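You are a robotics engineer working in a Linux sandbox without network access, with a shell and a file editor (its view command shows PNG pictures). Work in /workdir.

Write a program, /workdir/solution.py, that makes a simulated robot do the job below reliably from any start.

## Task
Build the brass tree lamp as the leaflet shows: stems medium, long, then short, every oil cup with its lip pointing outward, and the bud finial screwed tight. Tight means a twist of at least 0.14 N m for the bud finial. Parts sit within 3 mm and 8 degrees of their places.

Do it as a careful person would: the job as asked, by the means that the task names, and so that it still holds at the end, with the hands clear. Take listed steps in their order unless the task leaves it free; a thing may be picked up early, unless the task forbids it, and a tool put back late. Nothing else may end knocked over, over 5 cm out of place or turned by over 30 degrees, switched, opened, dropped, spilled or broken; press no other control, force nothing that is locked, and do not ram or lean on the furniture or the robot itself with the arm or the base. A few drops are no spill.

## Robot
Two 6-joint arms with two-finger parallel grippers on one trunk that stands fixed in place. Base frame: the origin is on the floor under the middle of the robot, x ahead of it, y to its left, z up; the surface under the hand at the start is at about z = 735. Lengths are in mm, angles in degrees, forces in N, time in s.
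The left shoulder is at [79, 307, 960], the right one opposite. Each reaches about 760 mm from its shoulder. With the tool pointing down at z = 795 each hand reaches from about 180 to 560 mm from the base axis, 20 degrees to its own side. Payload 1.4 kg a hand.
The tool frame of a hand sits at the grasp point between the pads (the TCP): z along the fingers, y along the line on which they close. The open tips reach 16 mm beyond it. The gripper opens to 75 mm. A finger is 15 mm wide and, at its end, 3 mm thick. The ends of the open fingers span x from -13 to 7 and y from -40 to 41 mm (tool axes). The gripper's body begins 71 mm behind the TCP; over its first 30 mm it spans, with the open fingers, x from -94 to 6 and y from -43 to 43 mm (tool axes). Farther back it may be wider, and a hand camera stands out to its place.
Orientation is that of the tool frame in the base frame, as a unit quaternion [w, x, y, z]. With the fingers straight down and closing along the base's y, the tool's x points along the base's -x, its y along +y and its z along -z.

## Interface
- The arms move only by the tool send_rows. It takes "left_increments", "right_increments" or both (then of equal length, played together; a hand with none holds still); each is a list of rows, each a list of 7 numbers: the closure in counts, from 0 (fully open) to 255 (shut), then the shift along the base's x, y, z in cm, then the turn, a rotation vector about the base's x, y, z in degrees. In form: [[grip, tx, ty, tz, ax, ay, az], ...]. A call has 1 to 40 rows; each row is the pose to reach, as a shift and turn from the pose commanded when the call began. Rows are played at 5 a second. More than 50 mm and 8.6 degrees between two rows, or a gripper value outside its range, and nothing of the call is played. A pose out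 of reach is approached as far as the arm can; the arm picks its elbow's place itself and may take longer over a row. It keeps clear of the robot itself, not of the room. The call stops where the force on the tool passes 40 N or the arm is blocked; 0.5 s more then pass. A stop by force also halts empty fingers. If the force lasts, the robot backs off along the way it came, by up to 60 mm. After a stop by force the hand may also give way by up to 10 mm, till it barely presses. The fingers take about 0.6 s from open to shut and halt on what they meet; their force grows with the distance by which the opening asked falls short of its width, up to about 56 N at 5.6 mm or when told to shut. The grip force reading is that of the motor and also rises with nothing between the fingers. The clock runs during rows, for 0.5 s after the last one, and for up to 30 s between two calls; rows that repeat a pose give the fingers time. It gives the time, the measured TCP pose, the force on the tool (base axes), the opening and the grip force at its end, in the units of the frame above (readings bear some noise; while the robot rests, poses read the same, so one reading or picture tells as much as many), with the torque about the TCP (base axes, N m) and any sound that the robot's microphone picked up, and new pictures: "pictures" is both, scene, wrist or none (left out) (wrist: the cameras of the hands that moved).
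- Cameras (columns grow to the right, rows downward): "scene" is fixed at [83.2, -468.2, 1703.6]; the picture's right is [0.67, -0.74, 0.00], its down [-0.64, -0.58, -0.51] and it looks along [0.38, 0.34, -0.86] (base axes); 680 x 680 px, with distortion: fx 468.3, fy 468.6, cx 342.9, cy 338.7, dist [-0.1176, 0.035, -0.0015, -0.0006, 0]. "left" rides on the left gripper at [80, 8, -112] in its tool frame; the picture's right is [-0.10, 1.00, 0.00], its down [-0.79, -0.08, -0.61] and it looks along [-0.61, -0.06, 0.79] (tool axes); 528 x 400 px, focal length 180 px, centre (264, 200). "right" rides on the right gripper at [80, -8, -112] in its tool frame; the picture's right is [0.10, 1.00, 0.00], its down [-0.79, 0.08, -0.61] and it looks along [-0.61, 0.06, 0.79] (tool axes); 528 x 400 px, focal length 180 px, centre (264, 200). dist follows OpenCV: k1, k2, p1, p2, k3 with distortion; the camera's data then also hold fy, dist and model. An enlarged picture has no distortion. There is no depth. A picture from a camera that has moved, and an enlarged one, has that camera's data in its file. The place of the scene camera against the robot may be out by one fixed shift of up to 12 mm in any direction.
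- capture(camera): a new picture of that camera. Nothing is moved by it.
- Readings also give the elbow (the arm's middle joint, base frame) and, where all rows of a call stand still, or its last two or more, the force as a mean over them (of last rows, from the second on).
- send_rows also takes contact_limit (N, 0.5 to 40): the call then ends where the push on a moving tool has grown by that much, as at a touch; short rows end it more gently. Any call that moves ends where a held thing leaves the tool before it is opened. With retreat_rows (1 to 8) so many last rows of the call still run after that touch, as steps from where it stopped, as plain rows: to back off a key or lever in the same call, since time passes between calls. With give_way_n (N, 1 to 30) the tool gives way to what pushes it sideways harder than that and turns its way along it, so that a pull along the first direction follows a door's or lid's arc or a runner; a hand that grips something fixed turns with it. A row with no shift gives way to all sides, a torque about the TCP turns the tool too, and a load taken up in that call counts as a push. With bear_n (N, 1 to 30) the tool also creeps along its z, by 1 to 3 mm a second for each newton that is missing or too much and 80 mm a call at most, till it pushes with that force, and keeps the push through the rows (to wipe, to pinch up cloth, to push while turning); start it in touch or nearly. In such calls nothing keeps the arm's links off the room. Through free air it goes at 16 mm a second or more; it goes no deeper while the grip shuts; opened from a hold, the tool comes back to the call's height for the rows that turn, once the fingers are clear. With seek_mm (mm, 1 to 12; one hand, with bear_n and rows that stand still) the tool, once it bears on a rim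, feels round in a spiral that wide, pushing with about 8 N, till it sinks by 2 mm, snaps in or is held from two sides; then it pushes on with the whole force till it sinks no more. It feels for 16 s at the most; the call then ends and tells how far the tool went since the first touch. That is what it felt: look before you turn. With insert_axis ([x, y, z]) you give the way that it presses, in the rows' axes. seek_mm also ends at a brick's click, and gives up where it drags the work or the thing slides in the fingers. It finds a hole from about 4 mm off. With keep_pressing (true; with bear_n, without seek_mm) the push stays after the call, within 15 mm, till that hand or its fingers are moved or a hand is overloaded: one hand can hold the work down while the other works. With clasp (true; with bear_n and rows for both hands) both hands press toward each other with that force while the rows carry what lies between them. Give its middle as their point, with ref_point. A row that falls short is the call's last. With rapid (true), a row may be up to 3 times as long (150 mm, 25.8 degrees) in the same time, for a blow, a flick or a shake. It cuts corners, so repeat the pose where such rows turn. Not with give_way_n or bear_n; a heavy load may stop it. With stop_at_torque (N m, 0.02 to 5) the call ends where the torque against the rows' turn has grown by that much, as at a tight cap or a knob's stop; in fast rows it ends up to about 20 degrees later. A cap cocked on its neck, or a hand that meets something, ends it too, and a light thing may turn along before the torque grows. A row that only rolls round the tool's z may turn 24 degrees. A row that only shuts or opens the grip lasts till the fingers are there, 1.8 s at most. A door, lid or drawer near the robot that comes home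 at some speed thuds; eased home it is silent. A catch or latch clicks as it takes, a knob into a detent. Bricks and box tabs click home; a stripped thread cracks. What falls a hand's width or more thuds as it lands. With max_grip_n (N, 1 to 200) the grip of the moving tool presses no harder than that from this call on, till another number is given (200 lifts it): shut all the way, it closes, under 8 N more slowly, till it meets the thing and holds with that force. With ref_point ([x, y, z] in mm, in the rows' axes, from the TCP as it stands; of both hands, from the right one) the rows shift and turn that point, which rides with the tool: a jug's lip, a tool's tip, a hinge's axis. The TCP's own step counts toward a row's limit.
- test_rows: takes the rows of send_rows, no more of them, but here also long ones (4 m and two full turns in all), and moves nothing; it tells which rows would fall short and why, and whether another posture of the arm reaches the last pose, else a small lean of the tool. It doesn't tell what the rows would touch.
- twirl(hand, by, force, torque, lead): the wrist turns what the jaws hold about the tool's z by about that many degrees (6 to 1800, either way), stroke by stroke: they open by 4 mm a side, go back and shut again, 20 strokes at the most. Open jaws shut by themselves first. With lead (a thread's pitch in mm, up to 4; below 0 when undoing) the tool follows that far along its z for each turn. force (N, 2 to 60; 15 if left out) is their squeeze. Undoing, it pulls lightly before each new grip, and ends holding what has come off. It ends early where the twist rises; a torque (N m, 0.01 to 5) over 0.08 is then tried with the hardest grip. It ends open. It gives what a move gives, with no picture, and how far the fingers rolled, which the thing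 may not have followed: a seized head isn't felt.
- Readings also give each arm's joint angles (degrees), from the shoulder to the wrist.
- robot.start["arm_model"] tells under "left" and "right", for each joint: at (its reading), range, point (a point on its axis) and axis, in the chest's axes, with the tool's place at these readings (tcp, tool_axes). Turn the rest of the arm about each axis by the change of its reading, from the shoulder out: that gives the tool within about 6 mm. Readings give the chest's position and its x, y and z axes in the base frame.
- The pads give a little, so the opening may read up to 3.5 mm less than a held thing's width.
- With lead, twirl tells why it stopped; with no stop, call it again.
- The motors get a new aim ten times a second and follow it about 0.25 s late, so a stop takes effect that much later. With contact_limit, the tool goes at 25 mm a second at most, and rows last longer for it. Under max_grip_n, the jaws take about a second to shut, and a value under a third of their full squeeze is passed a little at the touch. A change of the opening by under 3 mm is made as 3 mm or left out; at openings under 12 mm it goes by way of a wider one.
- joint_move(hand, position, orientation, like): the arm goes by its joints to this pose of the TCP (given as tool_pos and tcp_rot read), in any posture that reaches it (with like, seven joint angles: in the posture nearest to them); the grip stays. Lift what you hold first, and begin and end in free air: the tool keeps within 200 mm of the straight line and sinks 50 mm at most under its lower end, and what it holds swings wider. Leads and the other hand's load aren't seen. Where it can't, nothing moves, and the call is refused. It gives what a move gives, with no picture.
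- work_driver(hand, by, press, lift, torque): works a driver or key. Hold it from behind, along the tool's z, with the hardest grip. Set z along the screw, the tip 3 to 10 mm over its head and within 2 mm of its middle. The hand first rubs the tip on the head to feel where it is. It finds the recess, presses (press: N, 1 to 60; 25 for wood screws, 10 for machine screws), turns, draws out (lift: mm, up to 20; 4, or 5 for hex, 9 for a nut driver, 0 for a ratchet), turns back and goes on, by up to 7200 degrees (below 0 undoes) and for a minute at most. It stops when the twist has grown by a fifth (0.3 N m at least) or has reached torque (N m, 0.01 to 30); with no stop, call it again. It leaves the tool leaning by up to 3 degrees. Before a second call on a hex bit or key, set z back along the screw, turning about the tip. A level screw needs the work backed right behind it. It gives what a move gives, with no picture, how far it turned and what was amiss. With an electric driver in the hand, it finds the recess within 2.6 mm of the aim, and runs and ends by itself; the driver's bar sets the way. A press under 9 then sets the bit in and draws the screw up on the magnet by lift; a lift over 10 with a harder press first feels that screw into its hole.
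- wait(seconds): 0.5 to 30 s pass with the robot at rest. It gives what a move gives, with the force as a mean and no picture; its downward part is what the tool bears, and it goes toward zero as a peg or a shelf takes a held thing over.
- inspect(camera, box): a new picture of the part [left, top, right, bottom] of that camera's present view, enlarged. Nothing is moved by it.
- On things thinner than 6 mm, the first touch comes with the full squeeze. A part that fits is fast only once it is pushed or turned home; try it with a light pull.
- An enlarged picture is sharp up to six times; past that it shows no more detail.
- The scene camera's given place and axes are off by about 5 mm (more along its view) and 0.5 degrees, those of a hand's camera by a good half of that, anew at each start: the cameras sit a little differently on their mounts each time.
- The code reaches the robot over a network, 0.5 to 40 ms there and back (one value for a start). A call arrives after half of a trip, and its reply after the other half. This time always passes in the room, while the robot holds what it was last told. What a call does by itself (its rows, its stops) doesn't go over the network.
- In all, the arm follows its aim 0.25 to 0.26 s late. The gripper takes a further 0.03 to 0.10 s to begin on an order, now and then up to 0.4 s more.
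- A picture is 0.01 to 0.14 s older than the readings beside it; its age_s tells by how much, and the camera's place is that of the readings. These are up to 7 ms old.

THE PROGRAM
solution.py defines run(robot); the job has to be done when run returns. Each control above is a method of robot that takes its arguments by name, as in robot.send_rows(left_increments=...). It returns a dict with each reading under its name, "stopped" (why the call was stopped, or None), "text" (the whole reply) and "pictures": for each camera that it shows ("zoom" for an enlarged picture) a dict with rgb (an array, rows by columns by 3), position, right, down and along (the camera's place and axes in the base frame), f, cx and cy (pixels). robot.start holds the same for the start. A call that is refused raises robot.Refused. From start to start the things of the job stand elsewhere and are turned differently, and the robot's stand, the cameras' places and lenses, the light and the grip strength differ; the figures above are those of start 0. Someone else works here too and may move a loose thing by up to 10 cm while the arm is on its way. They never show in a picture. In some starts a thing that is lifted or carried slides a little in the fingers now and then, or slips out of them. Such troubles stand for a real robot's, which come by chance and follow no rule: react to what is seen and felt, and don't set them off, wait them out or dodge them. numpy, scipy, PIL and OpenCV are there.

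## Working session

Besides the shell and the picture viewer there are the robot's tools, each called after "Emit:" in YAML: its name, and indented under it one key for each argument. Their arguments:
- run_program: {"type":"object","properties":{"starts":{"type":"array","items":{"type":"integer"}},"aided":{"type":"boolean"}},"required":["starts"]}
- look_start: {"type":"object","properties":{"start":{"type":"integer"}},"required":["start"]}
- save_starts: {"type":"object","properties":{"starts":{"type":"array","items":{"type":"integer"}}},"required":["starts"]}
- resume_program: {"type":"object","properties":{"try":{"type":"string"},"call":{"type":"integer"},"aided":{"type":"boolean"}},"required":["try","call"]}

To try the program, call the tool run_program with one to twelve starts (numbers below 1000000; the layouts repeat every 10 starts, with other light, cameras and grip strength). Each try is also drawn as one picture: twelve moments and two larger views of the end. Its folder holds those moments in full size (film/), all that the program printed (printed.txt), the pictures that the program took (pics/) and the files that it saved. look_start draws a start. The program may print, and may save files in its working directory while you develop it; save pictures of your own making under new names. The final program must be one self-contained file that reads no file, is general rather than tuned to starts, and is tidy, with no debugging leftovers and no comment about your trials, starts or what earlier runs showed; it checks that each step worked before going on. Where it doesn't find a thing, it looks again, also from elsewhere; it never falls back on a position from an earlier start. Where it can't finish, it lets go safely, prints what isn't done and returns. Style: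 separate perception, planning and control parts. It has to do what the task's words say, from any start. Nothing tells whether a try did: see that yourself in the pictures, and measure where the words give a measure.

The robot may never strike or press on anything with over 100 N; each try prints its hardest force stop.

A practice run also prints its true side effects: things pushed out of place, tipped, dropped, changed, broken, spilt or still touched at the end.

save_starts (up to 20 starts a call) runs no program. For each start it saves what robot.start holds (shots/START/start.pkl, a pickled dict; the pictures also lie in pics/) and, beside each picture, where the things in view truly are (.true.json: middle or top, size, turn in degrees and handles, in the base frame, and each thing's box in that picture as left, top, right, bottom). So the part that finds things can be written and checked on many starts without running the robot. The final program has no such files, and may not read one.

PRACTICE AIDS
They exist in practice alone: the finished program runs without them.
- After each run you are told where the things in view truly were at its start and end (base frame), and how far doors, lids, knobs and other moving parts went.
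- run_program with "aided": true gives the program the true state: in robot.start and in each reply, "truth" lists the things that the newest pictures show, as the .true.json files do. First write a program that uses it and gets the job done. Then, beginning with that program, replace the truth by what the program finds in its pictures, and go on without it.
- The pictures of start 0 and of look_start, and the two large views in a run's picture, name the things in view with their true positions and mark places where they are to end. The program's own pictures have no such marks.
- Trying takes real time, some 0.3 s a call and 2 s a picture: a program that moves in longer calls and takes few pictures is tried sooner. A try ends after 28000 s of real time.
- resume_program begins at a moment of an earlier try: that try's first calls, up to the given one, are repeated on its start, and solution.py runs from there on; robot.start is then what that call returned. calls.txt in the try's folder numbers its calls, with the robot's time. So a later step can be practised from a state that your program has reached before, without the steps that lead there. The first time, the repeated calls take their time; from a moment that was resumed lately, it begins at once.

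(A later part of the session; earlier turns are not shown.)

```bash
cd /workdir && cat dev/src/d_planning.py
```

```text
# ======================================================================================
# Planning: the work place, grasps, moves, views and paths
# ======================================================================================

CLEAR_ENOUGH = 14.0
LEAST_ROOM = -1.0
HOVER_Z = 850.0
STOP_COST = 7.0
GRIP_POINT = np.array([-3.0, 0.0, 7.5])
AROUND = np.arange(0.0, 360.0, 10.0)
LEANS = np.array([8, 16, 24, 32, 39, 45, 51, 54, 57, 60, 66, 74, 82.0])
PITCHES = np.concatenate([np.r_[-90, -LEANS[::-1], 0, LEANS] + half for half in (0, 180)])


class Obstacles:
    """What an arm has to stay clear of: convex solids, and clusters of points on smaller things."""

    def __init__(self, solids, clusters):
        self.solids, self.clusters = solids, clusters
        self.centres = (clusters.max(1) + clusters.min(1)) / 2
        self.radii = norm(clusters - self.centres[:, None]).max(1)

    def clearance(self, shells, enough=CLEAR_ENOUGH):
        """The least distance, up to enough, for each of many postures given as (poses, Shell) pairs."""
        least = np.full(len(shells[0][0]), enough)
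        for poses, shell in shells:
            live = np.flatnonzero(least > -5)
            middles, radius = apply(poses[live], shell.middle[None])[:, 0], shell.radius + enough
            for solid in self.solids:
                rows = live[solid.distance(middles) < radius]
                least[rows] = np.minimum(least[rows], solid.distance(apply(poses[rows], shell.points)).min(1))
            rows, columns = np.nonzero((cdist(middles, self.centres) < radius + self.radii) & (least[live, None] > -5))
            rows = live[rows]
            local = ((self.centres[columns] - poses[rows, :3, 3])[:, None] @ poses[rows, :3, :3])[:, 0]
            for solid in shell.solids:
                near = solid.distance(local) - self.radii[columns] < least[rows]
                frames = poses[rows[near]]
                points = (self.clusters[columns[near]] - frames[:, None, :3, 3]) @ frames[:, :3, :3]
                np.minimum.at(least, rows[near], solid.distance(points).min(1))
        return least

    def blocking(self, eyes, target):
        """How many clusters lie on the line of sight from each eye to the target."""
        rays, offsets = eyes - target, self.centres - target
        along = rays / norm(rays)[:, None] @ offsets.T
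        across = np.sqrt(np.maximum(norm(offsets) ** 2 - along ** 2, 0))
        return ((along > 35) & (along < norm(rays)[:, None]) & (across < self.radii + 8)).sum(1)


class Scene:
    """What is known of the work place."""

    def __init__(self):
        self.work_board = self.parts_board = self.foot = None
        self.loose, self.fitted = [], []
        self.failed_grasps = []

    @property
    def boards(self):
        return [board for board in (self.work_board, self.parts_board) if board is not None]

    @property
    def lamp(self):
        return [self.foot] + self.fitted if self.foot else []

    @property
    def pegs(self):
        return apply(self.work_board.pose, np.c_[PEGS, np.zeros(len(PEGS))])

    @property
    def zone(self):
        """Where loose parts can be."""
        return Convex(apply(self.work_board.pose, box((-260, 235), (-380, 765), (-60, 100))))

    @property
    def leaflet(self):
        return Body([box([122], (-230, 230), (-12, 60))], self.parts_board.pose)

    @property
    def ledges(self):
        """The boards as solids that hide what lies on the table behind them."""
        return [Convex(apply(board.pose, np.vstack([board.pieces[0] - depth * UP for depth in (1.5, 20)])))
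                for board in self.boards]

    def edge_distance(self, point):
        """How far the point lies outside the nearest board; negative over one."""
        return min((np.abs(apply(invert(board.pose), point[None])[0]) - board.pieces[0].max(0))[:2].max()
                   for board in self.boards)

    def support(self, point):
        return BOARD_Z if self.edge_distance(point) < 0 else TABLE_Z

    def furniture(self, floor):
        """Solids for the table (filled up to the floor height), the robot's stand and all round the boards."""
        pieces = [box((-500, 1500), (-1500, 1500), (0, floor)), box((-500, 165), (-700, 700), (0, 900))]
        pieces += [box((-100, 140), (y - 55, y + 55), (0, 1010)) for y in (-300, 300)]
        pieces += [apply(board.pose, np.vstack([board.pieces[0], board.pieces[0] - 50 * UP])) for board in self.boards]
        if self.foot is None:
            pieces.append(box((370, 1500), (-1500, 1500), (0, 1000)))
        else:
            behind = box((232, 900), (-1000, 1500), (-100, 300))
            leaflet = np.vstack([box((116, 300), (330, 770), [-15]), box((215, 300), (330, 770), [290])])
            beside = box((-260, 300), (750, 1200), (-100, 100))
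            pieces += [apply(self.work_board.pose, piece) for piece in (behind, leaflet, beside)]
        return [Convex(piece) for piece in pieces]

    def obstacles(self, without=None, floor=TABLE_Z, others=()):
        clusters = [CUP.clusters[:0], *others]
        clusters += [apply(body.pose, body.kind.clusters) for body in self.lamp + self.loose if body is not without]
        if self.work_board is not None:
            clusters += [clustered(np.vstack([ring(3.5, z, 4) for z in (4, 8, 12)])) + peg for peg in self.pegs]
        return Obstacles(self.furniture(floor), np.concatenate(clusters))

    def finished(self):
        """The scene as it would be with the whole lamp built, and the loose parts still where they are."""
        scene = copy.copy(self)
        scene.fitted = [Body.of(kind, self.seat(kind)) for kind in STACK]
        scene.fitted += [Body.of(CUP, socket) for crown in scene.fitted for socket in sockets_of(crown)]
        return scene

    def on_rod(self, kind):
        return next((body for body in self.fitted if body.kind is kind), None)

    def near_rod(self, point):
        return self.foot is not None and norm((point - self.foot.pose[:3, 3])[:2]) < 30

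    def round_rod(self, part):
        """Whether the rod goes through a part that is held."""
        return self.near_rod(part.middle) and part.pose[2, 3] < self.foot.pose[2, 3] + ROD_HEIGHT

    def cups_on(self, crown):
        """The cup in each of the crown's sockets, or None."""
        return [next((cup for cup in self.fitted if cup.kind is CUP and norm(cup.pose[:3, 3] - socket[:3, 3]) < 20), None)
                for socket in sockets_of(crown)]

    def move_lamp(self, way):
        for body in self.lamp:
            body.pose = shift(way) @ body.pose

    def move_crown(self, crown, rotation):
        """Gives the crown another attitude; its cups go with it."""
        change = make_pose(rotation, crown.pose[:3, 3]) @ invert(crown.pose)
        for body in filter(None, [*self.cups_on(crown), crown]):
            body.pose = change @ body.pose

    def seat(self, kind):
        """Where a part of the stack belongs on the rod."""
        height = COLLAR_HEIGHT + sum(below.height for below in STACK[:STACK.index(kind)])
        return self.foot.pose @ shift(0, 0, height) @ turn("z", CROWN_YAW.get(kind, 0.0))


def sockets_of(crown):
    """The poses of a crown's cups, each with its lip outward."""
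    count = crown.kind.folds if crown.kind.reach else 0
    return [crown.pose @ turn("z", 360.0 * k / count) @ shift(crown.kind.reach, 0, SOCKET_FLOOR) for k in range(count)]


def sits_well(part, pose):
    """Whether a part that is measured at the pose is in its place on the lamp."""
    error = twist_between(part.pose, pose)
    if part.kind is CUP:
        return norm(error[:2]) < 6 and abs(error[2]) < 5.5 and norm(error[3:5]) < 4 and abs(error[5]) < 3.5
    return norm(error[3:5]) < 7 and abs(error[5]) < 6


class Grasps:
    """All the grasps of one kind of part, as a table of tool poses in the part's frame.

    Rows go round the part's axis. Columns pitch the hand against that axis; the last two take the part by its ends.
    """

    def __init__(self, kind):
        self.kind = kind
        across = shift(0, 0, kind.grip_height) @ tool_attitude(0.0, PITCHES)
        by_ends = shift(kind.middle) @ tool_attitude(0.0, 90.0) @ turn("z", [90.0, -90.0])
        self.poses = turn("z", AROUND)[:, None] @ np.concatenate([across, by_ends]) @ shift(-GRIP_POINT)
        self.widths = np.tile(np.r_[[kind.grip_width] * len(PITCHES), kind.height, kind.height], (len(AROUND), 1))
        self.openings = np.minimum(self.widths + 15, MAX_OPENING)
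        extras = Obstacles([], kind.extra_clusters)
        room = np.min([extras.clearance(hand_shells(self.poses.reshape(-1, 4, 4), openings.ravel()))
                       for openings in (self.openings, self.widths)], 0)
        self.costs = crowding_cost(room).reshape(self.widths.shape) / 2
        self.costs[:, -2:] += 4 if 90 in kind.tilts else np.inf

    def merged(self, costs):
        """Each grasp's least cost among those that the part's symmetry makes equal to it."""
        if self.kind.reversible:
            across = np.roll(costs[:, :-2], len(PITCHES) // 2, 1)
            costs = np.minimum(costs, np.hstack([across, costs[:, :-3:-1]]))
        folds = self.kind.folds or len(AROUND)
        return np.tile(costs.reshape(folds, -1, costs.shape[1]).min(0), (folds, 1))


def hover_height(pose):
    """The height at which the hand waits over a part at this pose."""
    return max(HOVER_Z, pose[2, 3] + 65)


def grip_z(tools):
    return apply(tools, GRIP_POINT[None])[..., 0, 2]


def raised(tools, height):
    """The tool poses lifted till their grip points are at that height at least."""
    return shift(0.0, 0.0, np.maximum(height - grip_z(tools), 0)) @ tools


def crowding_cost(clearance, least=LEAST_ROOM):
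    room = np.maximum(clearance - least, 0)
    return np.where(room > 0, 60 / (room + 2) - 60 / (CLEAR_ENOUGH - least + 2), np.inf)


@functools.cache
def grasps_of(kind):
    return Grasps(kind)


def tool_costs(model, obstacles, tools, openings, heights, least_room=LEAST_ROOM):
    """How awkward each tool pose is, the way up to each of the heights (of the grip point) included."""
    joints = np.array([model.joints_for(raised(tools, height)) for height in (0, *heights)])
    leeway = model.leeway(joints).min(0)
    room = np.where(leeway > least_room + 3, CLEAR_ENOUGH, least_room)
    for level in joints:
        live = room > least_room
        room[live] = np.minimum(room[live], obstacles.clearance(model.shells(level[live], openings[live])))
    posture = np.nan_to_num((joints[0, :, 4] / 60) ** 2 + (joints[0, :, 5] / 120) ** 2)
    return crowding_cost(room, least_room) + 12 / np.clip(leeway, 0.5, 15) + posture + 8 * np.abs(tools[:, 2, 1])


def grasp_costs(model, obstacles, kind, pose, heights=None, slant=np.eye(4)):
    """The table of costs for holding a part at that pose with each of its grasps.

    A cup is hard to measure from the side, so grasps that bring the camera low cost more for it.
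    """
    grasps = grasps_of(kind)
    tools = pose @ grasps.poses @ slant
    live = np.isfinite(grasps.costs).any(0) & (np.abs(tools[..., 2, 1]) < 0.55) & (tools[..., 2, 2] < 0.1)
    costs = np.full(live.shape, np.inf)
    costs[live] = tool_costs(model, obstacles, tools[live], grasps.openings[live], heights or [hover_height(pose)])
    grazing = np.degrees(np.arcsin(-tools[..., 2, 0].clip(-1, 0))) - 33
    return costs + 0.3 * np.maximum(grazing, 0) * (kind is CUP)


def fitting_costs(model, obstacles, kind, pose, heights):
    """The same for fitting a part. Grasps from which the camera cannot look under it cost more."""
    camera_rise = (pose @ grasps_of(kind).poses)[..., 2, 0]
    blind = 8 * np.maximum(camera_rise, 0) if kind is CUP else 60 * np.maximum(camera_rise + 0.4, 0)
    return 2 * grasp_costs(model, obstacles, kind, pose, heights) + blind


def picking_costs(model, obstacles, part):
    """The same for taking a part, with the table of grasps: where it is hard to get at, they may slant a little."""
    grasps = grasps_of(part.kind)
    slants, tables = [np.eye(4)], [grasp_costs(model, obstacles, part.kind, part.pose) + grasps.costs]
    if tables[0].min() > 10 and norm(part.middle - model.shoulder[:3, 3]) < 720:
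        for twist in box((-5, 0, 5), (-3, 0, 3), (-5, 0, 5)):
            slants.append(nudge(shift(GRIP_POINT), np.r_[twist, 0, 0, 0]) @ shift(-GRIP_POINT))
            costs = grasp_costs(model, obstacles, part.kind, part.pose, slant=slants[-1])
            tables.append(costs + grasps.costs + norm(twist) / 3)
    return np.min(tables, 0), grasps.poses @ np.array(slants)[np.argmin(tables, 0)]


class Move:
    """One arm takes the part with a grasp, and carries it to a stop on the way or, with none, to its goal.

    falls: the part is meant to tip over when it is let go at the stop.
    """

    def __init__(self, arm, part, grasp, index, cost, stop, falls=False):
        grasps = grasps_of(part.kind)
        self.arm, self.part, self.grasp, self.cost, self.stop, self.falls = arm, part, grasp, cost, stop, falls
        self.width, self.opening = grasps.widths[index], grasps.openings[index]


def free_spots(scene, obstacles, kind, arms, margin):
    """Places, well apart, with level room for a part; those handy for all the arms come first."""
    spots = box(np.arange(280, 560, 12.0), np.arange(-700, 300, 12.0), [BOARD_Z])
    room = (cdist(spots[:, :2], obstacles.centres[:, :2]) - obstacles.radii / 2).min(1) - kind.radius
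    reach = cdist(spots[:, :2], [arm.model.shoulder[:2, 3] for arm in arms])
    awkward = (((reach - 390) / 90) ** 2).max(1) - np.minimum(room, 90) / 25
    chosen = []
    for index in np.argsort(awkward):
        spot, edge = spots[index], scene.edge_distance(spots[index])
        level = edge < -margin or edge > kind.radius + 8
        if room[index] > 15 and level and all(norm(spot - other) > 70 for other in chosen):
            chosen.append(spot)
            yield np.r_[spot[:2], scene.support(spot)]


def resting_at(kind, attitudes, spot):
    """The poses in which a part, turned like the attitudes, rests with its middle over the spot."""
    centred = shift(-apply(attitudes, kind.middle[None])[..., 0, :]) @ attitudes
    return shift(spot - UP * apply(centred, kind.corners)[..., 2:].min(-2)) @ centred


def nearest_equal(kind, pose, actual):
    """Of the poses that the part's symmetry makes equal to this one, the nearest to the actual pose."""
    equals = kind.equals(pose)
    return equals[np.argmin(norm(twist_between(actual, equals)))]


def upright_stops(scene, obstacles, part, arms):
    """Stops at which the part stands, as (pose, {arm: table of costs})."""
    kind, merged = part.kind, grasps_of(part.kind).merged
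    spots = list(itertools.islice(free_spots(scene, obstacles, kind, arms, 20), 12))
    for spot in spots[:2] + [spot for spot in spots[2:] if spot[2] == BOARD_Z][:2]:
        tables = {arm: grasp_costs(arm.model, obstacles, kind, shift(spot)) for arm in arms}
        for row in range(len(AROUND) // kind.folds if kind.folds else 1):
            yield shift(spot) @ turn("z", AROUND[row]), {arm: merged(np.roll(tables[arm], -row, 0)) for arm in arms}


def lying_stops(scene, obstacles, part, arms):
    """Stops at which the part lies as it does now, but in a better place and direction."""
    kind, merged = part.kind, grasps_of(part.kind).merged
    for spot in itertools.islice(free_spots(scene, obstacles, kind, arms, 40), 1):
        outward = bearing(spot - arms[-1].model.shoulder[:3, 3]) - bearing(part.pose[:3, 2])
        for angle in np.arange(0, 180 if kind.reversible else 360, 45):
            pose = resting_at(kind, turn("z", outward + angle) @ part.pose, spot)
            yield pose, {arm: merged(grasp_costs(arm.model, obstacles, kind, pose)) for arm in arms}


def plan_tipping(scene, cup, picks, holds):
    """The cheapest move that lays an upturned cup on its side, from where it falls onto its foot or its flank."""
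    obstacles, moves = scene.obstacles(cup), []
    tools = tool_attitude(AROUND[::2, None], np.arange(-50, 60, 6.0)).reshape(-1, 4, 4)
    for arm, costs in picks.items():
        spots = list(itertools.islice(free_spots(scene, obstacles, CUP, [arm], 50), 2))
        bests = [(row, column) for column in range(costs.shape[1]) for row in np.argsort(costs[:, column])[:3]]
        for index, spot, fall in itertools.product(bests, spots, (2, 12)):
            grasp = holds[arm][index]
            attitudes = tools @ invert(grasp)
            attitudes = attitudes[(tilt_of(attitudes) < 104) & (attitudes[:, 2, 0] > -0.3)]
            if np.isfinite(costs[index]) and len(attitudes):
                poses = resting_at(CUP, attitudes, spot + fall * UP)
                openings = np.full(len(poses), CUP.grip_width + 16)
                total = tool_costs(arm.model, obstacles, poses @ grasp, openings, [HOVER_Z]) + tilt_of(poses) / 4
                total += costs[index] + fall / 2
                moves.append(Move(arm, cup, grasp, index, total.min(), poses[np.argmin(total)], falls=True))
    return min((move for move in moves if np.isfinite(move.cost)), key=lambda move: move.cost, default=None)


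def plan_move(scene, part, goal_costs, builder, helper, early=False):
    """The first move of the cheapest chain of moves to a goal at which the builder's grasps cost so much.

    early: the part is to wait at a stop that stays within reach when the lamp is built.
    """
    kind, grasps = part.kind, grasps_of(part.kind)
    arms = [builder] if part.middle[1] < scene.parts_board.pose[1, 3] - 330 else [builder, helper]
    picks, holds = {}, {}
    for arm in arms:
        picks[arm], holds[arm] = picking_costs(arm.model, scene.obstacles(part), part)
        tools = part.pose @ holds[arm]
        for failed in scene.failed_grasps:
            alike = (norm(tools[..., :3, :3] - failed[:3, :3]).sum(-1) < 0.9) & (norm((tools - failed)[..., :3, 3]) < 30)
            picks[arm] += 5 * alike
    if kind is CUP and tilt_of(part.pose) > 120:
        return plan_tipping(scene, part, picks, holds)
    never = np.full(goal_costs.shape, np.inf)
    to_goal = {builder: grasps.merged(goal_costs), helper: never}
    by_stops = {arm: never for arm in arms}
    next_stop = {arm: np.zeros(goal_costs.shape, int) for arm in arms}
    stops, least = [], min(pick.min() for pick in picks.values()) + goal_costs.min()

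    def cheapest():
        moves = []
        for arm in arms:
            for ahead in [by_stops[arm]] + ([] if early else [to_goal[arm]]):
                costs = picks[arm] + ahead
                index = np.unravel_index(np.argmin(costs), costs.shape)
                if np.isfinite(costs[index]):
                    stop = stops[next_stop[arm][index]][0] if ahead is by_stops[arm] else None
                    moves.append(Move(arm, part, holds[arm][index], index, costs[index], stop))
        return min(moves, key=lambda move: move.cost, default=None)

    for more_stops in (upright_stops, lying_stops)[:2 if tilt_of(part.pose) > 30 else 1]:
        move = cheapest()
        if move is not None and move.cost <= least + STOP_COST * (2 if stops else 1):
            break
        stops += more_stops(scene, (scene.finished() if early else scene).obstacles(part), part, arms)
        for _, (number, (pose, tables)) in itertools.product(range(2), enumerate(stops)):
            rest = min((tables[arm] + grasps.costs + np.minimum(to_goal[arm], by_stops[arm])).min() for arm in arms)
            for arm in arms:
                costs = tables[arm] + rest + STOP_COST * (1 if tilt_of(pose) < 1 else 1.5)
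                next_stop[arm][costs < by_stops[arm]] = number
                by_stops[arm] = np.minimum(by_stops[arm], costs)
    return cheapest()


def best_placing(model, obstacles, poses, in_hand, opening, heights=(HOVER_Z,)):
    """Of several poses for a held part, the one that the arm reaches best; None if it reaches none."""
    tools = poses @ invert(in_hand)
    costs = tool_costs(model, obstacles, tools, np.full(len(tools), opening), heights, least_room=-2.5)
    return poses[np.argmin(costs)] if np.isfinite(costs.min()) else None


def turning_range(model, obstacles, tool, point, opening):
    """The least and the greatest angle by which the hand can swing about the upright line through the point."""
    angles = np.arange(-180, 181, 3.0)
    joints = model.joints_for(turn_about(point, angles) @ tool)
    free = model.leeway(joints) > 3
    free[free] = obstacles.clearance(model.shells(joints[free], opening)) > 1
    barred = np.r_[-183, angles[~free], 183]
    return min(barred[barred <= 0].max() + 3, 0), max(barred[barred >= 0].min() - 3, 0)


def plan_stroke(model, obstacles, finial, opening, like=None):
    """The widest clockwise swing of a hand that holds the standing finial, as (first tool pose, angle).

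    like: a tool pose whose pitch is to be kept.
    """
    strokes, point = [], finial.pose[:3, 3] + FINIAL.grip_height * UP
    for pitch in (12, 16, 20, 24, 28, 34, 42) if like is None else [180 - tilt_of(like)]:
        tool = shift(point) @ tool_attitude(bearing(point - model.shoulder[:3, 3]), pitch) @ shift(-GRIP_POINT)
        least, greatest = turning_range(model, obstacles, tool, point, opening)
        strokes.append((turn_about(point, greatest) @ tool, greatest - least))
    return max(strokes, key=lambda stroke: stroke[1])


def plan_view(model, obstacles, joints, target, azimuth, pitch, distance, roll=None):
    """Joints that show the target in the camera's free field, seen as nearly as may be from that way and distance."""
    grid = np.array(list(itertools.product((0, 15, -15, 30, -30, 50, -50, 75, -75), (0, 10, -10, 20, -20, 35),
                                           (1, 0.8, 1.25, 1.6), (0, 30, -30, 60, -60, 90, -90), (10, 22))))
    side, rise, stretch, spin, aim = grid.T
    rays = tool_attitude(azimuth + side, pitch + rise)
    tools = (shift(target) @ rays @ shift(0.0, 0.0, -distance * stretch) @ turn("z", spin + (roll or 0))
             @ turn("y", aim) @ shift(-model.mount[:3, 3]))
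    options = model.joints_for(tools)
    costs = ((side / 25) ** 2 + (rise / 14) ** 2 + (np.log(stretch) / 0.3) ** 2
             + (spin / (80 if roll is None else 25)) ** 2 + np.nan_to_num(np.abs(options - joints).max(1)) / 100)
    ranked = [i for i in np.argsort(costs) if model.leeway(options[i]) > 4]
    for batch in np.array_split(ranked, len(ranked) // 100 + 1):
        if len(batch):
            room = obstacles.clearance(model.shells(options[batch], MAX_OPENING))
            total = costs[batch] + obstacles.blocking(model.camera(options[batch])[:, :3, 3], target) / 2
            if room.max() >= CLEAR_ENOUGH:
                return options[batch[np.argmin(np.where(room >= CLEAR_ENOUGH, total, np.inf))]]
    return None


def straight_path(model, start, end, step=5.0):
    """Joints along the straight way between two tool poses."""
    twist = twist_between(start, end)
    shares = np.linspace(0, 1, int(max(norm(twist[3:]), 4 * norm(twist[:3])) / step) + 2)
    return model.joints_for(np.array([nudge(start, twist * share) for share in shares]))


def clear_way(model, obstacles, tool, opening):
    """The shift by which an open hand best gets clear of what is between its fingers."""
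    back, level = -tool[:3, 2], -heading(bearing(tool[:3, 1]) - 90)
    ways = [60 * back, 60 * UP + 30 * back, 45 * UP, 45 * UP + 45 * level, 20 * UP + 60 * level]
    paths = [straight_path(model, tool, shift(way) @ tool) for way in ways]
    rooms = [obstacles.clearance(model.shells(path, opening)).clip(-3, 6).mean() if model.leeway(path[1:]).min() > 1 else -9
             for path in paths]
    return ways[np.argmax(np.round(rooms, 1))]


def plan_travel(model, obstacles, start, goal, shells, room):
    """A path of joints that keeps that much room, less near its ends; None if there is no way.

    shells(joints) tells the solids of the arm and of what it holds.
    """
    nodes = [start, goal]
    for end in (start, goal):
        tool = model.tool(end)
        nodes += [model.joints_for(shift(way) @ tool)
                  for way in (50 * UP, 110 * UP, 200 * UP, -60 * tool[:3, 2], -130 * tool[:3, 2])]
        nodes += [np.r_[end[0], lean, elbow, wrist, end[4:] * share]
                  for lean, elbow, wrist in ((-10, 85, 55), (-15, 110, 70), (-25, 80, 45)) for share in (1, 0)]
    nodes = nodes[:2] + [node for node in nodes[2:] if model.leeway(node) > 2]
    ends = model.tool(np.array([start, goal]))[:, :3, 3]
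    room_at_ends = obstacles.clearance(shells(np.array([start, goal])), room)

    def is_free(a, b):
        joints = np.linspace(a, b, int(np.abs(a - b).max() / 2) + 2)
        wanted = (room_at_ends + cdist(model.tool(joints)[:, :3, 3], ends) * room / 250).min(1)
        return (obstacles.clearance(shells(joints), room) > np.minimum(wanted, room) - 2).all()

    queue, done = [(0.0, 0.0, [0])], set()
    while queue:
        _, length, route = heapq.heappop(queue)
        last = route[-1]
        if last in done or (last != 0 and not is_free(nodes[route[-2]], nodes[last])):
            continue
        if last == 1:
            return np.array([nodes[i] for i in route])
        done.add(last)
        for i in set(range(len(nodes))) - done:
            longer = length + np.abs(nodes[i] - nodes[last]).max() + 5
            heapq.heappush(queue, (longer + np.abs(nodes[i] - goal).max(), longer, route + [i]))
    return None
```

```bash
cd /workdir && cat dev/src/e_control.py dev/src/f_job.py
```

```text
# ======================================================================================
# Control: one arm with its gripper and camera
# ======================================================================================

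ROWS_PER_SECOND = 5


class Setback(Exception):
    """A step did not work out; the job looks again and goes on from what it finds."""


def camera_pose(shot):
    axes = np.array([shot["right"], shot["down"], shot["along"]]).T
    return make_pose(Rotation.from_matrix(axes).as_matrix(), shot["position"])


class Arm:
    """Plays paths of joints as rows, works the gripper and takes pictures."""

    def __init__(self, robot, side):
        self.robot, self.side, self.reply = robot, side, robot.start
        self.commanded = self.read_pose
        self.read_mount = invert(self.commanded) @ camera_pose(robot.start["pictures"][side])
        shoulder = np.r_[robot.start["arm_model"][side]["point"][0][:2], robot.start["chest position"][2]]
        self.model = ArmModel(shoulder, self.read_mount)
        self.closure, self.squeeze = 0.0, 200.0
        self.held = self.in_hand = self.taken_from = None

    def reading(self, name):
        return np.asarray(self.reply[f"{self.side}_{name}"], float)

    @property
    def read_pose(self):
        return make_pose(Rotation.from_quat(np.roll(self.reading("tcp_rot"), -1)).as_matrix(), self.reading("tool_pos"))

    @property
    def joints(self):
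        return self.model.read_joints(self.read_pose)

    @property
    def aim(self):
        return self.model.read_joints(self.commanded)

    @property
    def tool(self):
        return self.model.tool(self.joints)

    @property
    def opening(self):
        return float(self.reading("gripper_width"))

    @property
    def load(self):
        """The held part, where it is thought to be."""
        return Body.of(self.held, self.tool @ self.in_hand)

    def shells(self, joints):
        shells = self.model.shells(joints, self.opening)
        return shells + [(shells[0][0] @ self.in_hand, self.held.shell)] if self.held else shells

    @property
    def lag(self):
        """The twist from the aim to the tool. The joints are soft, so it tells of loads and touches."""
        return twist_between(self.commanded, self.read_pose)

    def play(self, rows_of_joints, **options):
        """Sends one row for each posture; gives why the robot stopped early, or None."""
        poses = self.model.read_pose(np.asarray(rows_of_joints))
        for first in range(0, len(poses), 40):
            batch = poses[first:first + 40]
            twists = twist_between(self.commanded, batch)
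            rows = np.c_[np.full(len(twists), self.closure), twists[:, 3:] / 10, twists[:, :3]]
            try:
                self.reply = self.robot.send_rows(**{f"{self.side}_increments": rows.tolist()}, pictures="none",
                                                  max_grip_n=self.squeeze, **options)
            except self.robot.Refused as refusal:
                raise Setback(f"the robot refused a move: {refusal}") from refusal
            stopped = self.reply["stopped"] or ("out of reach" if "out of reach" in self.reply["text"] else None)
            self.commanded = self.read_pose if stopped else batch[-1]
            if self.held and (self.opening < 10 or "left the tool" in (stopped or "")):
                kind, self.held = self.held, None
                raise Setback(f"the {kind.name} slipped out of the fingers")
            if stopped:
                return stopped
        return None

    def trust_reading(self):
        """With an empty hand in free air, a lag means that the robot aims elsewhere than was reckoned."""
        if not self.held and (norm(self.lag[3:]) > 2.8 or norm(self.lag[:3]) > 0.9):
            self.commanded = nudge(self.commanded, 0.8 * self.lag)

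    def follow(self, path, speed=170.0, **options):
        """Moves along a path of joints at that speed (mm/s), easing in and out."""
        dense = np.vstack([np.linspace(a, b, int(np.abs(a - b).max()) + 2) for a, b in zip(path, path[1:])])
        poses = self.model.read_pose(dense)
        steps = twist_between(poses[:-1], poses[1:])
        turns = np.maximum(norm(steps[:, :3]), np.abs(np.diff(dense, axis=0)).max(1) * 0.8)
        effort = np.r_[0, np.cumsum(np.maximum(norm(steps[:, 3:]) * ROWS_PER_SECOND / speed, turns / 7.8) + 1e-9)]
        count = int(effort[-1]) + 2
        pace = np.minimum(np.minimum(np.arange(count) + 0.5, np.arange(count)[::-1] + 0.5), 1.0)
        marks = np.cumsum(pace) / pace.sum() * effort[-1]
        return self.play(np.stack([np.interp(marks, effort, column) for column in dense.T], 1), **options)

    def _move_through(self, path, speed, **options):
        if self.model.leeway(path).min() < min(self.model.leeway(path[0]), 0) - 0.5:
            raise Setback("a pose is out of reach")
        return self.follow(path, speed, **options)

    def aim_at(self, tool, speed, **options):
        """Moves the aim of the tool to a pose in a straight line."""
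        return self._move_through(straight_path(self.model, self.model.tool(self.aim), tool), speed, **options)

    def slide(self, tool, speed=90.0, **options):
        """Moves the tool to a pose in a straight line; the arm's droop under a load is made up for."""
        droop = twist_between(self.model.tool(self.aim), self.tool) if self.held else np.zeros(6)
        return self.aim_at(nudge(tool, -droop), speed, **options)

    def shift_aim(self, twist, speed):
        return self.aim_at(nudge(self.model.tool(self.aim), twist), speed)

    def push(self, way, speed):
        """Moves the aim along a way; gives how far the tool came along it."""
        start = self.tool
        self.shift_aim(np.r_[0, 0, 0, way], speed)
        return (self.tool - start)[:3, 3] @ way / norm(way)

    def swing(self, point, angle, sink=0.0, **options):
        """Turns the aim about the upright line through the point, and lowers it on the way."""
        shares = np.linspace(0, 1, int(abs(angle) / 3) + 2)
        tools = shift(0.0, 0.0, -sink * shares) @ turn_about(point, angle * shares) @ self.model.tool(self.aim)
        return self._move_through(self.model.joints_for(tools), 90.0, **options)

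    def relax(self):
        """Hands the load over to what it rests on, so that the hand will not spring up when it opens."""
        self.aim_at(self.tool, 25.0)
        if norm(self.lag[3:]) > 2:
            self.aim_at(self.tool, 25.0)

    def set_opening(self, opening):
        """The fingers go to this opening during the next move."""
        self.closure = float(np.clip(255 * (1 - opening / MAX_OPENING), 0, 255))

    def open(self, opening):
        self.set_opening(opening)
        self.held = None
        self.play([self.aim] * 2)

    def shut(self, squeeze):
        self.closure, self.squeeze = 255.0, squeeze
        self.play([self.aim] * 3)

    def shoot(self, window=None):
        """A picture of the whole view or of a window in it, as (rgb, focal length, centre, joints)."""
        if window is None:
            shot = self.robot.capture(camera=self.side)["pictures"][self.side]
        else:
            shot = self.robot.inspect(camera=self.side, box=[int(edge) for edge in window])["pictures"]["zoom"]
        joints = self.model.read_joints(camera_pose(shot) @ invert(self.read_mount))
        return np.asarray(shot["rgb"]), shot["f"], (shot["cx"] - 0.5, shot["cy"] - 0.5), joints


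# ======================================================================================
# The job: looking, handling and building
# ======================================================================================

VIEW_SIZE, VIEW_FOCAL = np.array([528, 400]), 180.0
CARRY_SQUEEZE = 25.0
SCREW_SQUEEZE = 45.0
SCREW_OPENING = 44.0
SEATING_TORQUE = 0.15
TIGHT_LAG = 2.1
MOST_TRIES = 10
TRAVEL_FLOOR = 800.0
HOVER_GAP = 10.0
IN_HAND_SPREAD = (3, 3, 3, 1.5, 1.5, 1.5)


class Workshop:
    """Both arms and the scene: moves the arms through free air and keeps the scene up to date."""

    def __init__(self, robot):
        self.arms = self.builder, self.helper = Arm(robot, "right"), Arm(robot, "left")
        self.scene = Scene()
        self.last_seen = np.array([480.0, 0.0, BOARD_Z])

    def other(self, arm):
        return self.helper if arm is self.builder else self.builder

    @property
    def loads(self):
        return [arm.load for arm in self.arms if arm.held]

    def brass(self, *but):
        """All the brass that is known, but for these bodies."""
        return [body for body in self.scene.lamp + self.scene.loose if body not in but]

    def missing(self):
        """The kinds of the parts whose places are not known."""
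        kinds = list(KIT)
        for body in self.scene.fitted + self.scene.loose + self.loads:
            kinds.remove(body.kind)
        return kinds

    def lose(self, part):
        """Notes that a loose part has to be looked for again."""
        self.scene.loose.remove(part)
        self.last_seen = part.middle

    def other_clusters(self, arm):
        other = self.other(arm)
        return [clustered(np.vstack([apply(pose, shell.points) for pose, shell in other.shells(other.joints)]), 60.0)]

    def travel(self, arm, goal, beside_other=False):
        """Takes the arm to a posture; the other arm makes way if it has to, unless the arm is to work beside it."""
        if arm.model.leeway(goal) < 0:
            raise Setback(f"a pose is out of the {arm.side} arm's reach")
        for room, parked in ((45.0, False), (30.0, False), (30.0, True), (12.0, True)):
            others = self.other_clusters(arm)
            if not beside_other and (parked or Obstacles([], others[0]).clearance(arm.shells(goal[None]), 60.0)[0] < 60):
                self.park(self.other(arm))
                others = self.other_clusters(arm)
            obstacles = self.scene.obstacles(floor=TRAVEL_FLOOR - room / 2, others=others)
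            path = plan_travel(arm.model, obstacles, arm.aim, goal, arm.shells, room)
            if path is not None:
                stopped = arm.follow(path)
                if stopped:
                    raise Setback(f"the {arm.side} arm stopped on its way: {stopped}")
                arm.trust_reading()
                return
        raise Setback(f"no free way for the {arm.side} arm")

    def park(self, arm):
        goal = np.array([15.0 if arm is self.helper else -25.0, -15, 95, 65, 0, 0])
        if np.abs(arm.aim - goal).max() > 3:
            obstacles = self.scene.obstacles(floor=TRAVEL_FLOOR - 20, others=self.other_clusters(arm))
            for room in (35.0, 12.0):
                path = plan_travel(arm.model, obstacles, arm.aim, goal, arm.shells, room)
                if path is not None:
                    arm.follow(path)
                    return

    def withdraw(self, arm):
        """Backs the open hand off what it has let go."""
        arm.slide(shift(clear_way(arm.model, self.scene.obstacles(), arm.tool, arm.opening)) @ arm.tool)

    def view(self, arm, target, azimuth, pitch, distance, roll=None, beside_other=False):
        """Brings the arm's camera to bear on the target; tells whether it could."""
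        others = self.other_clusters(arm) if beside_other else []
        toward = (arm.model.shoulder - self.other(arm).model.shoulder)[:3, 3] / 20
        obstacles = self.scene.obstacles(floor=TRAVEL_FLOOR + 15, others=others + [other + toward for other in others])
        goal = plan_view(arm.model, obstacles, arm.aim, target, azimuth, pitch, distance, roll)
        if goal is not None:
            self.travel(arm, goal, beside_other)
        return goal is not None

    def picture(self, arm, points=None, spread=FIXED):
        """A picture that frames the points, or of the whole view."""
        window = None
        if points is not None:
            local = apply(invert(arm.model.camera(arm.joints)), points)
            pixels = (VIEW_SIZE / 2 + VIEW_FOCAL * local[:, :2] / np.maximum(local[:, 2:], 20)).clip(0, VIEW_SIZE)
            size = np.round(VIEW_SIZE * np.clip(((np.ptp(pixels, axis=0) + 24) / VIEW_SIZE).max(), 0.25, 0.6))
            corner = np.round((pixels.max(0) + pixels.min(0) - size) / 2).clip(0, VIEW_SIZE - size)
            window = np.r_[corner, corner + size]
        rgb, focal, centre, joints = arm.shoot(window)
        other = self.other(arm)
        screens = [item for item in hand_shells(arm.model.tool(joints), arm.opening) if item[1] is not CAMERA]
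        picture = Picture(rgb, focal, centre, Body([], arm.model.camera(joints), spread),
                          screens + other.model.shells(other.joints, other.opening), self.scene.ledges)
        picture.joints = joints
        return picture

    def find_mount(self, arm):
        """Measures where the camera sits against the fingers."""
        best = 0.0
        for y, azimuth in ((-40, 0), (-100, -30), (40, 30)):
            tool = shift(300, arm.model.shoulder[1, 3] + y, 900) @ tool_attitude(azimuth, -12.0)
            self.travel(arm, arm.model.joints_for(tool))
            rgb, focal, centre, _ = arm.shoot((172, 140, 356, 280))
            picture = Picture(rgb, focal, centre, Body([], arm.read_mount, (0.2, 0.2, 0.2, 3, 3, 3)))
            match = find_mount(picture, arm.opening)
            if match > best:
                best, arm.model.mount = match, picture.eye.pose
            if best > 0.8:
                break

    def learn_posture(self, arm, board=None):
        """Measures where the arm's camera truly is, against the boards and the foot, and refines its model.

        board: one that is to be searched for first, because the model may still be far out.
        """
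        picture = self.picture(arm, spread=(2.5,) * 3 + (15,) * 3 if board else (0.6,) * 3 + (4,) * 3)
        if board:
            found = find_board(picture, 2 * board.pieces[0].max(0)[:2], board.pose[1, 3])
            if found is None:
                return False
            picture.eye.pose = board.pose @ invert(found) @ picture.eye.pose
        scene = self.scene
        marks = scene.boards + [Body.of(FOOT, foot.pose, (0, 0, 0, 1.5, 1.5, 0)) for foot in scene.lamp[:1]]
        fit([picture], marks, (10, 8, 6, 4, 3, 2, 2) if board else (4, 3, 2, 2), scene.fitted + scene.loose + self.loads)
        good = max(mark.match for mark in marks) > 0.55
        if good:
            arm.model.learn(picture.joints, picture.eye.pose, picture.eye.covariance)
        if scene.foot and arm is self.builder and min(marks[0].match, marks[-1].match) > 0.6:
            scene.move_lamp((marks[-1].pose - scene.foot.pose)[:3, 3] / 2)
        return good

    def measure_board(self, arm, size, near_y, eye_spread):
        """Finds a board for the first time."""
        for azimuth, pitch in ((0, 25), (25, 30), (-25, 30), (0, 40)):
            target = np.array([480.0, near_y, BOARD_Z])
            if self.view(arm, target, bearing(target - arm.model.shoulder[:3, 3]) + azimuth, pitch, 430):
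                picture = self.picture(arm, spread=eye_spread)
                found = find_board(picture, size, near_y)
                if found is not None:
                    board = board_body(size, found, (0, 0, 4, 20, 20, 0))
                    fit([picture], [board] + self.scene.boards, (12, 10, 8, 6, 4, 3, 2, 2), self.scene.lamp)
                    if board.match > 0.5:
                        return board_body(size, board.pose)
        raise Setback("a board is not to be seen")

    def calibrate(self, arm, board):
        """Looks at the board from several sides, to learn how far the arm's readings are out."""
        for azimuth, pitch, distance, roll in ((0, 25, 430, 0), (-30, 35, 420, 45), (-25, 50, 380, -30),
                                               (0, 55, 400, 0), (30, 50, 380, 30), (35, 30, 420, -45)):
            if self.view(arm, board.pose[:3, 3], azimuth, pitch, distance, roll):
                self.learn_posture(arm, board)
        if len(arm.model.sightings) < 4:
            raise Setback(f"the {arm.side} camera does not see its board well")

    def find_foot(self):
        """Finds the lamp foot on the work board, or finds it again."""
        scene, arm = self.scene, self.builder
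        start = scene.foot.pose if scene.foot else scene.work_board.pose @ shift(0, 50, 0)
        for azimuth in (0, -30, 30):
            if self.view(arm, start[:3, 3], azimuth, 40, 400):
                picture = self.picture(arm)
                foot = Body.of(FOOT, start, (0, 0, 0, 20, 20, 0))
                foot.pose = shift(board_shift(picture, foot, 110)) @ foot.pose
                clutter = [Body.of(part.kind, foot.pose @ invert(start) @ part.pose) for part in scene.fitted]
                fit([picture], [foot], (6, 4, 3), clutter)
                fit([self.picture(arm, foot.points)], [foot], (8, 5, 3, 3), clutter)
                if foot.match > 0.55:
                    scene.foot = scene.foot or Body.of(FOOT, foot.pose)
                    scene.move_lamp((foot.pose - scene.foot.pose)[:3, 3])
                    return
        raise Setback("the lamp foot is not to be seen")

    def get_bearings(self):
        scene, builder, helper = self.scene, self.builder, self.helper
        scene.work_board = scene.parts_board = scene.foot = None
        self.find_mount(builder)
        self.find_mount(helper)
        scene.work_board = self.measure_board(builder, WORK_BOARD, builder.model.shoulder[1, 3], (2, 2, 0.5, 5, 5, 12))
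        self.calibrate(builder, scene.work_board)
        self.find_foot()
        self.park(helper)
        scene.parts_board = self.measure_board(builder, PARTS_BOARD, scene.work_board.pose[1, 3] + 560, (0.2,) * 3 + (1.0,) * 3)
        self.calibrate(helper, scene.parts_board)

    def identify(self, pictures):
        """Looks in the pictures for the parts that are missing."""
        scene = self.scene
        found = find_parts(pictures, self.missing(), self.brass() + self.loads, [scene.leaflet], scene.support, scene.zone)
        scene.loose += found
        return found

    def arm_for(self, point):
        return self.helper if point[1] > self.scene.parts_board.pose[1, 3] - 230 else self.builder

    def glance(self, point, azimuth, pitch, distance, radius):
        """A picture, if one can be had, of what lies within the radius round a point."""
        arm = self.arm_for(point)
        if not self.view(arm, point, bearing(point - arm.model.shoulder[:3, 3]) + azimuth, pitch, distance):
            return []
        self.learn_posture(arm)
        return [self.picture(arm, ring(radius, 0, 12) + point)]

    def survey(self):
        """Looks over both boards and round them."""
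        scene = self.scene
        for board, looks in ((scene.parts_board, [(-30, -90, -15), (-30, 70, 20), (-120, 0, 0)]),
                             (scene.work_board, [(-70, 60, -10), (-50, -130, 20), (70, -150, -15), (100, -20, -25), (90, 110, 20)])):
            self.identify([picture for x, y, azimuth in looks
                           for picture in self.glance((board.pose @ shift(x, y, 0))[:3, 3], azimuth, 22, 340, 150)])

    def examine(self, point, radius):
        """Looks afresh, from two sides, at what lies round a point; gives the parts that it newly finds."""
        pictures = [picture for azimuth in (-35, 35) for picture in self.glance(point, azimuth, 28, 170 + radius, radius)]
        self.forget_absent(pictures)
        return self.identify(pictures)

    def confirm(self, part):
        """Looks closely at a part that was found from afar."""
        self.scene.loose.remove(part)
        self.examine(part.middle, part.kind.radius + 20)
        if part.kind in self.missing() and all(norm(part.middle - other.middle) > 22 for other in self.scene.loose):
            self.scene.loose.append(part)

    def forget_absent(self, pictures):
        """Drops the loose parts that the pictures show not to be in their places."""
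        for part in list(self.scene.loose):
            others = self.brass(part) + self.loads
            views = [picture for picture in pictures if picture.clear_view(part, others) > 0.7]
            if views and max(measured(view, part, 8, resting_spread(part.pose), others).match for view in views) < 0.45:
                self.scene.loose.remove(part)

    def search(self, kind):
        """Looks where a part was last seen, then farther and farther off, till none of that kind is missing."""
        near = np.r_[self.last_seen[:2], BOARD_Z]
        spots = apply(self.scene.work_board.pose, box((-130, 90), np.arange(-260, 700, 170), [0]))
        for spot in [near] + sorted(spots, key=lambda spot: norm(spot - near)):
            if kind in self.missing():
                for part in self.examine(spot, 150):
                    if part in self.scene.loose:
                        self.confirm(part)
```

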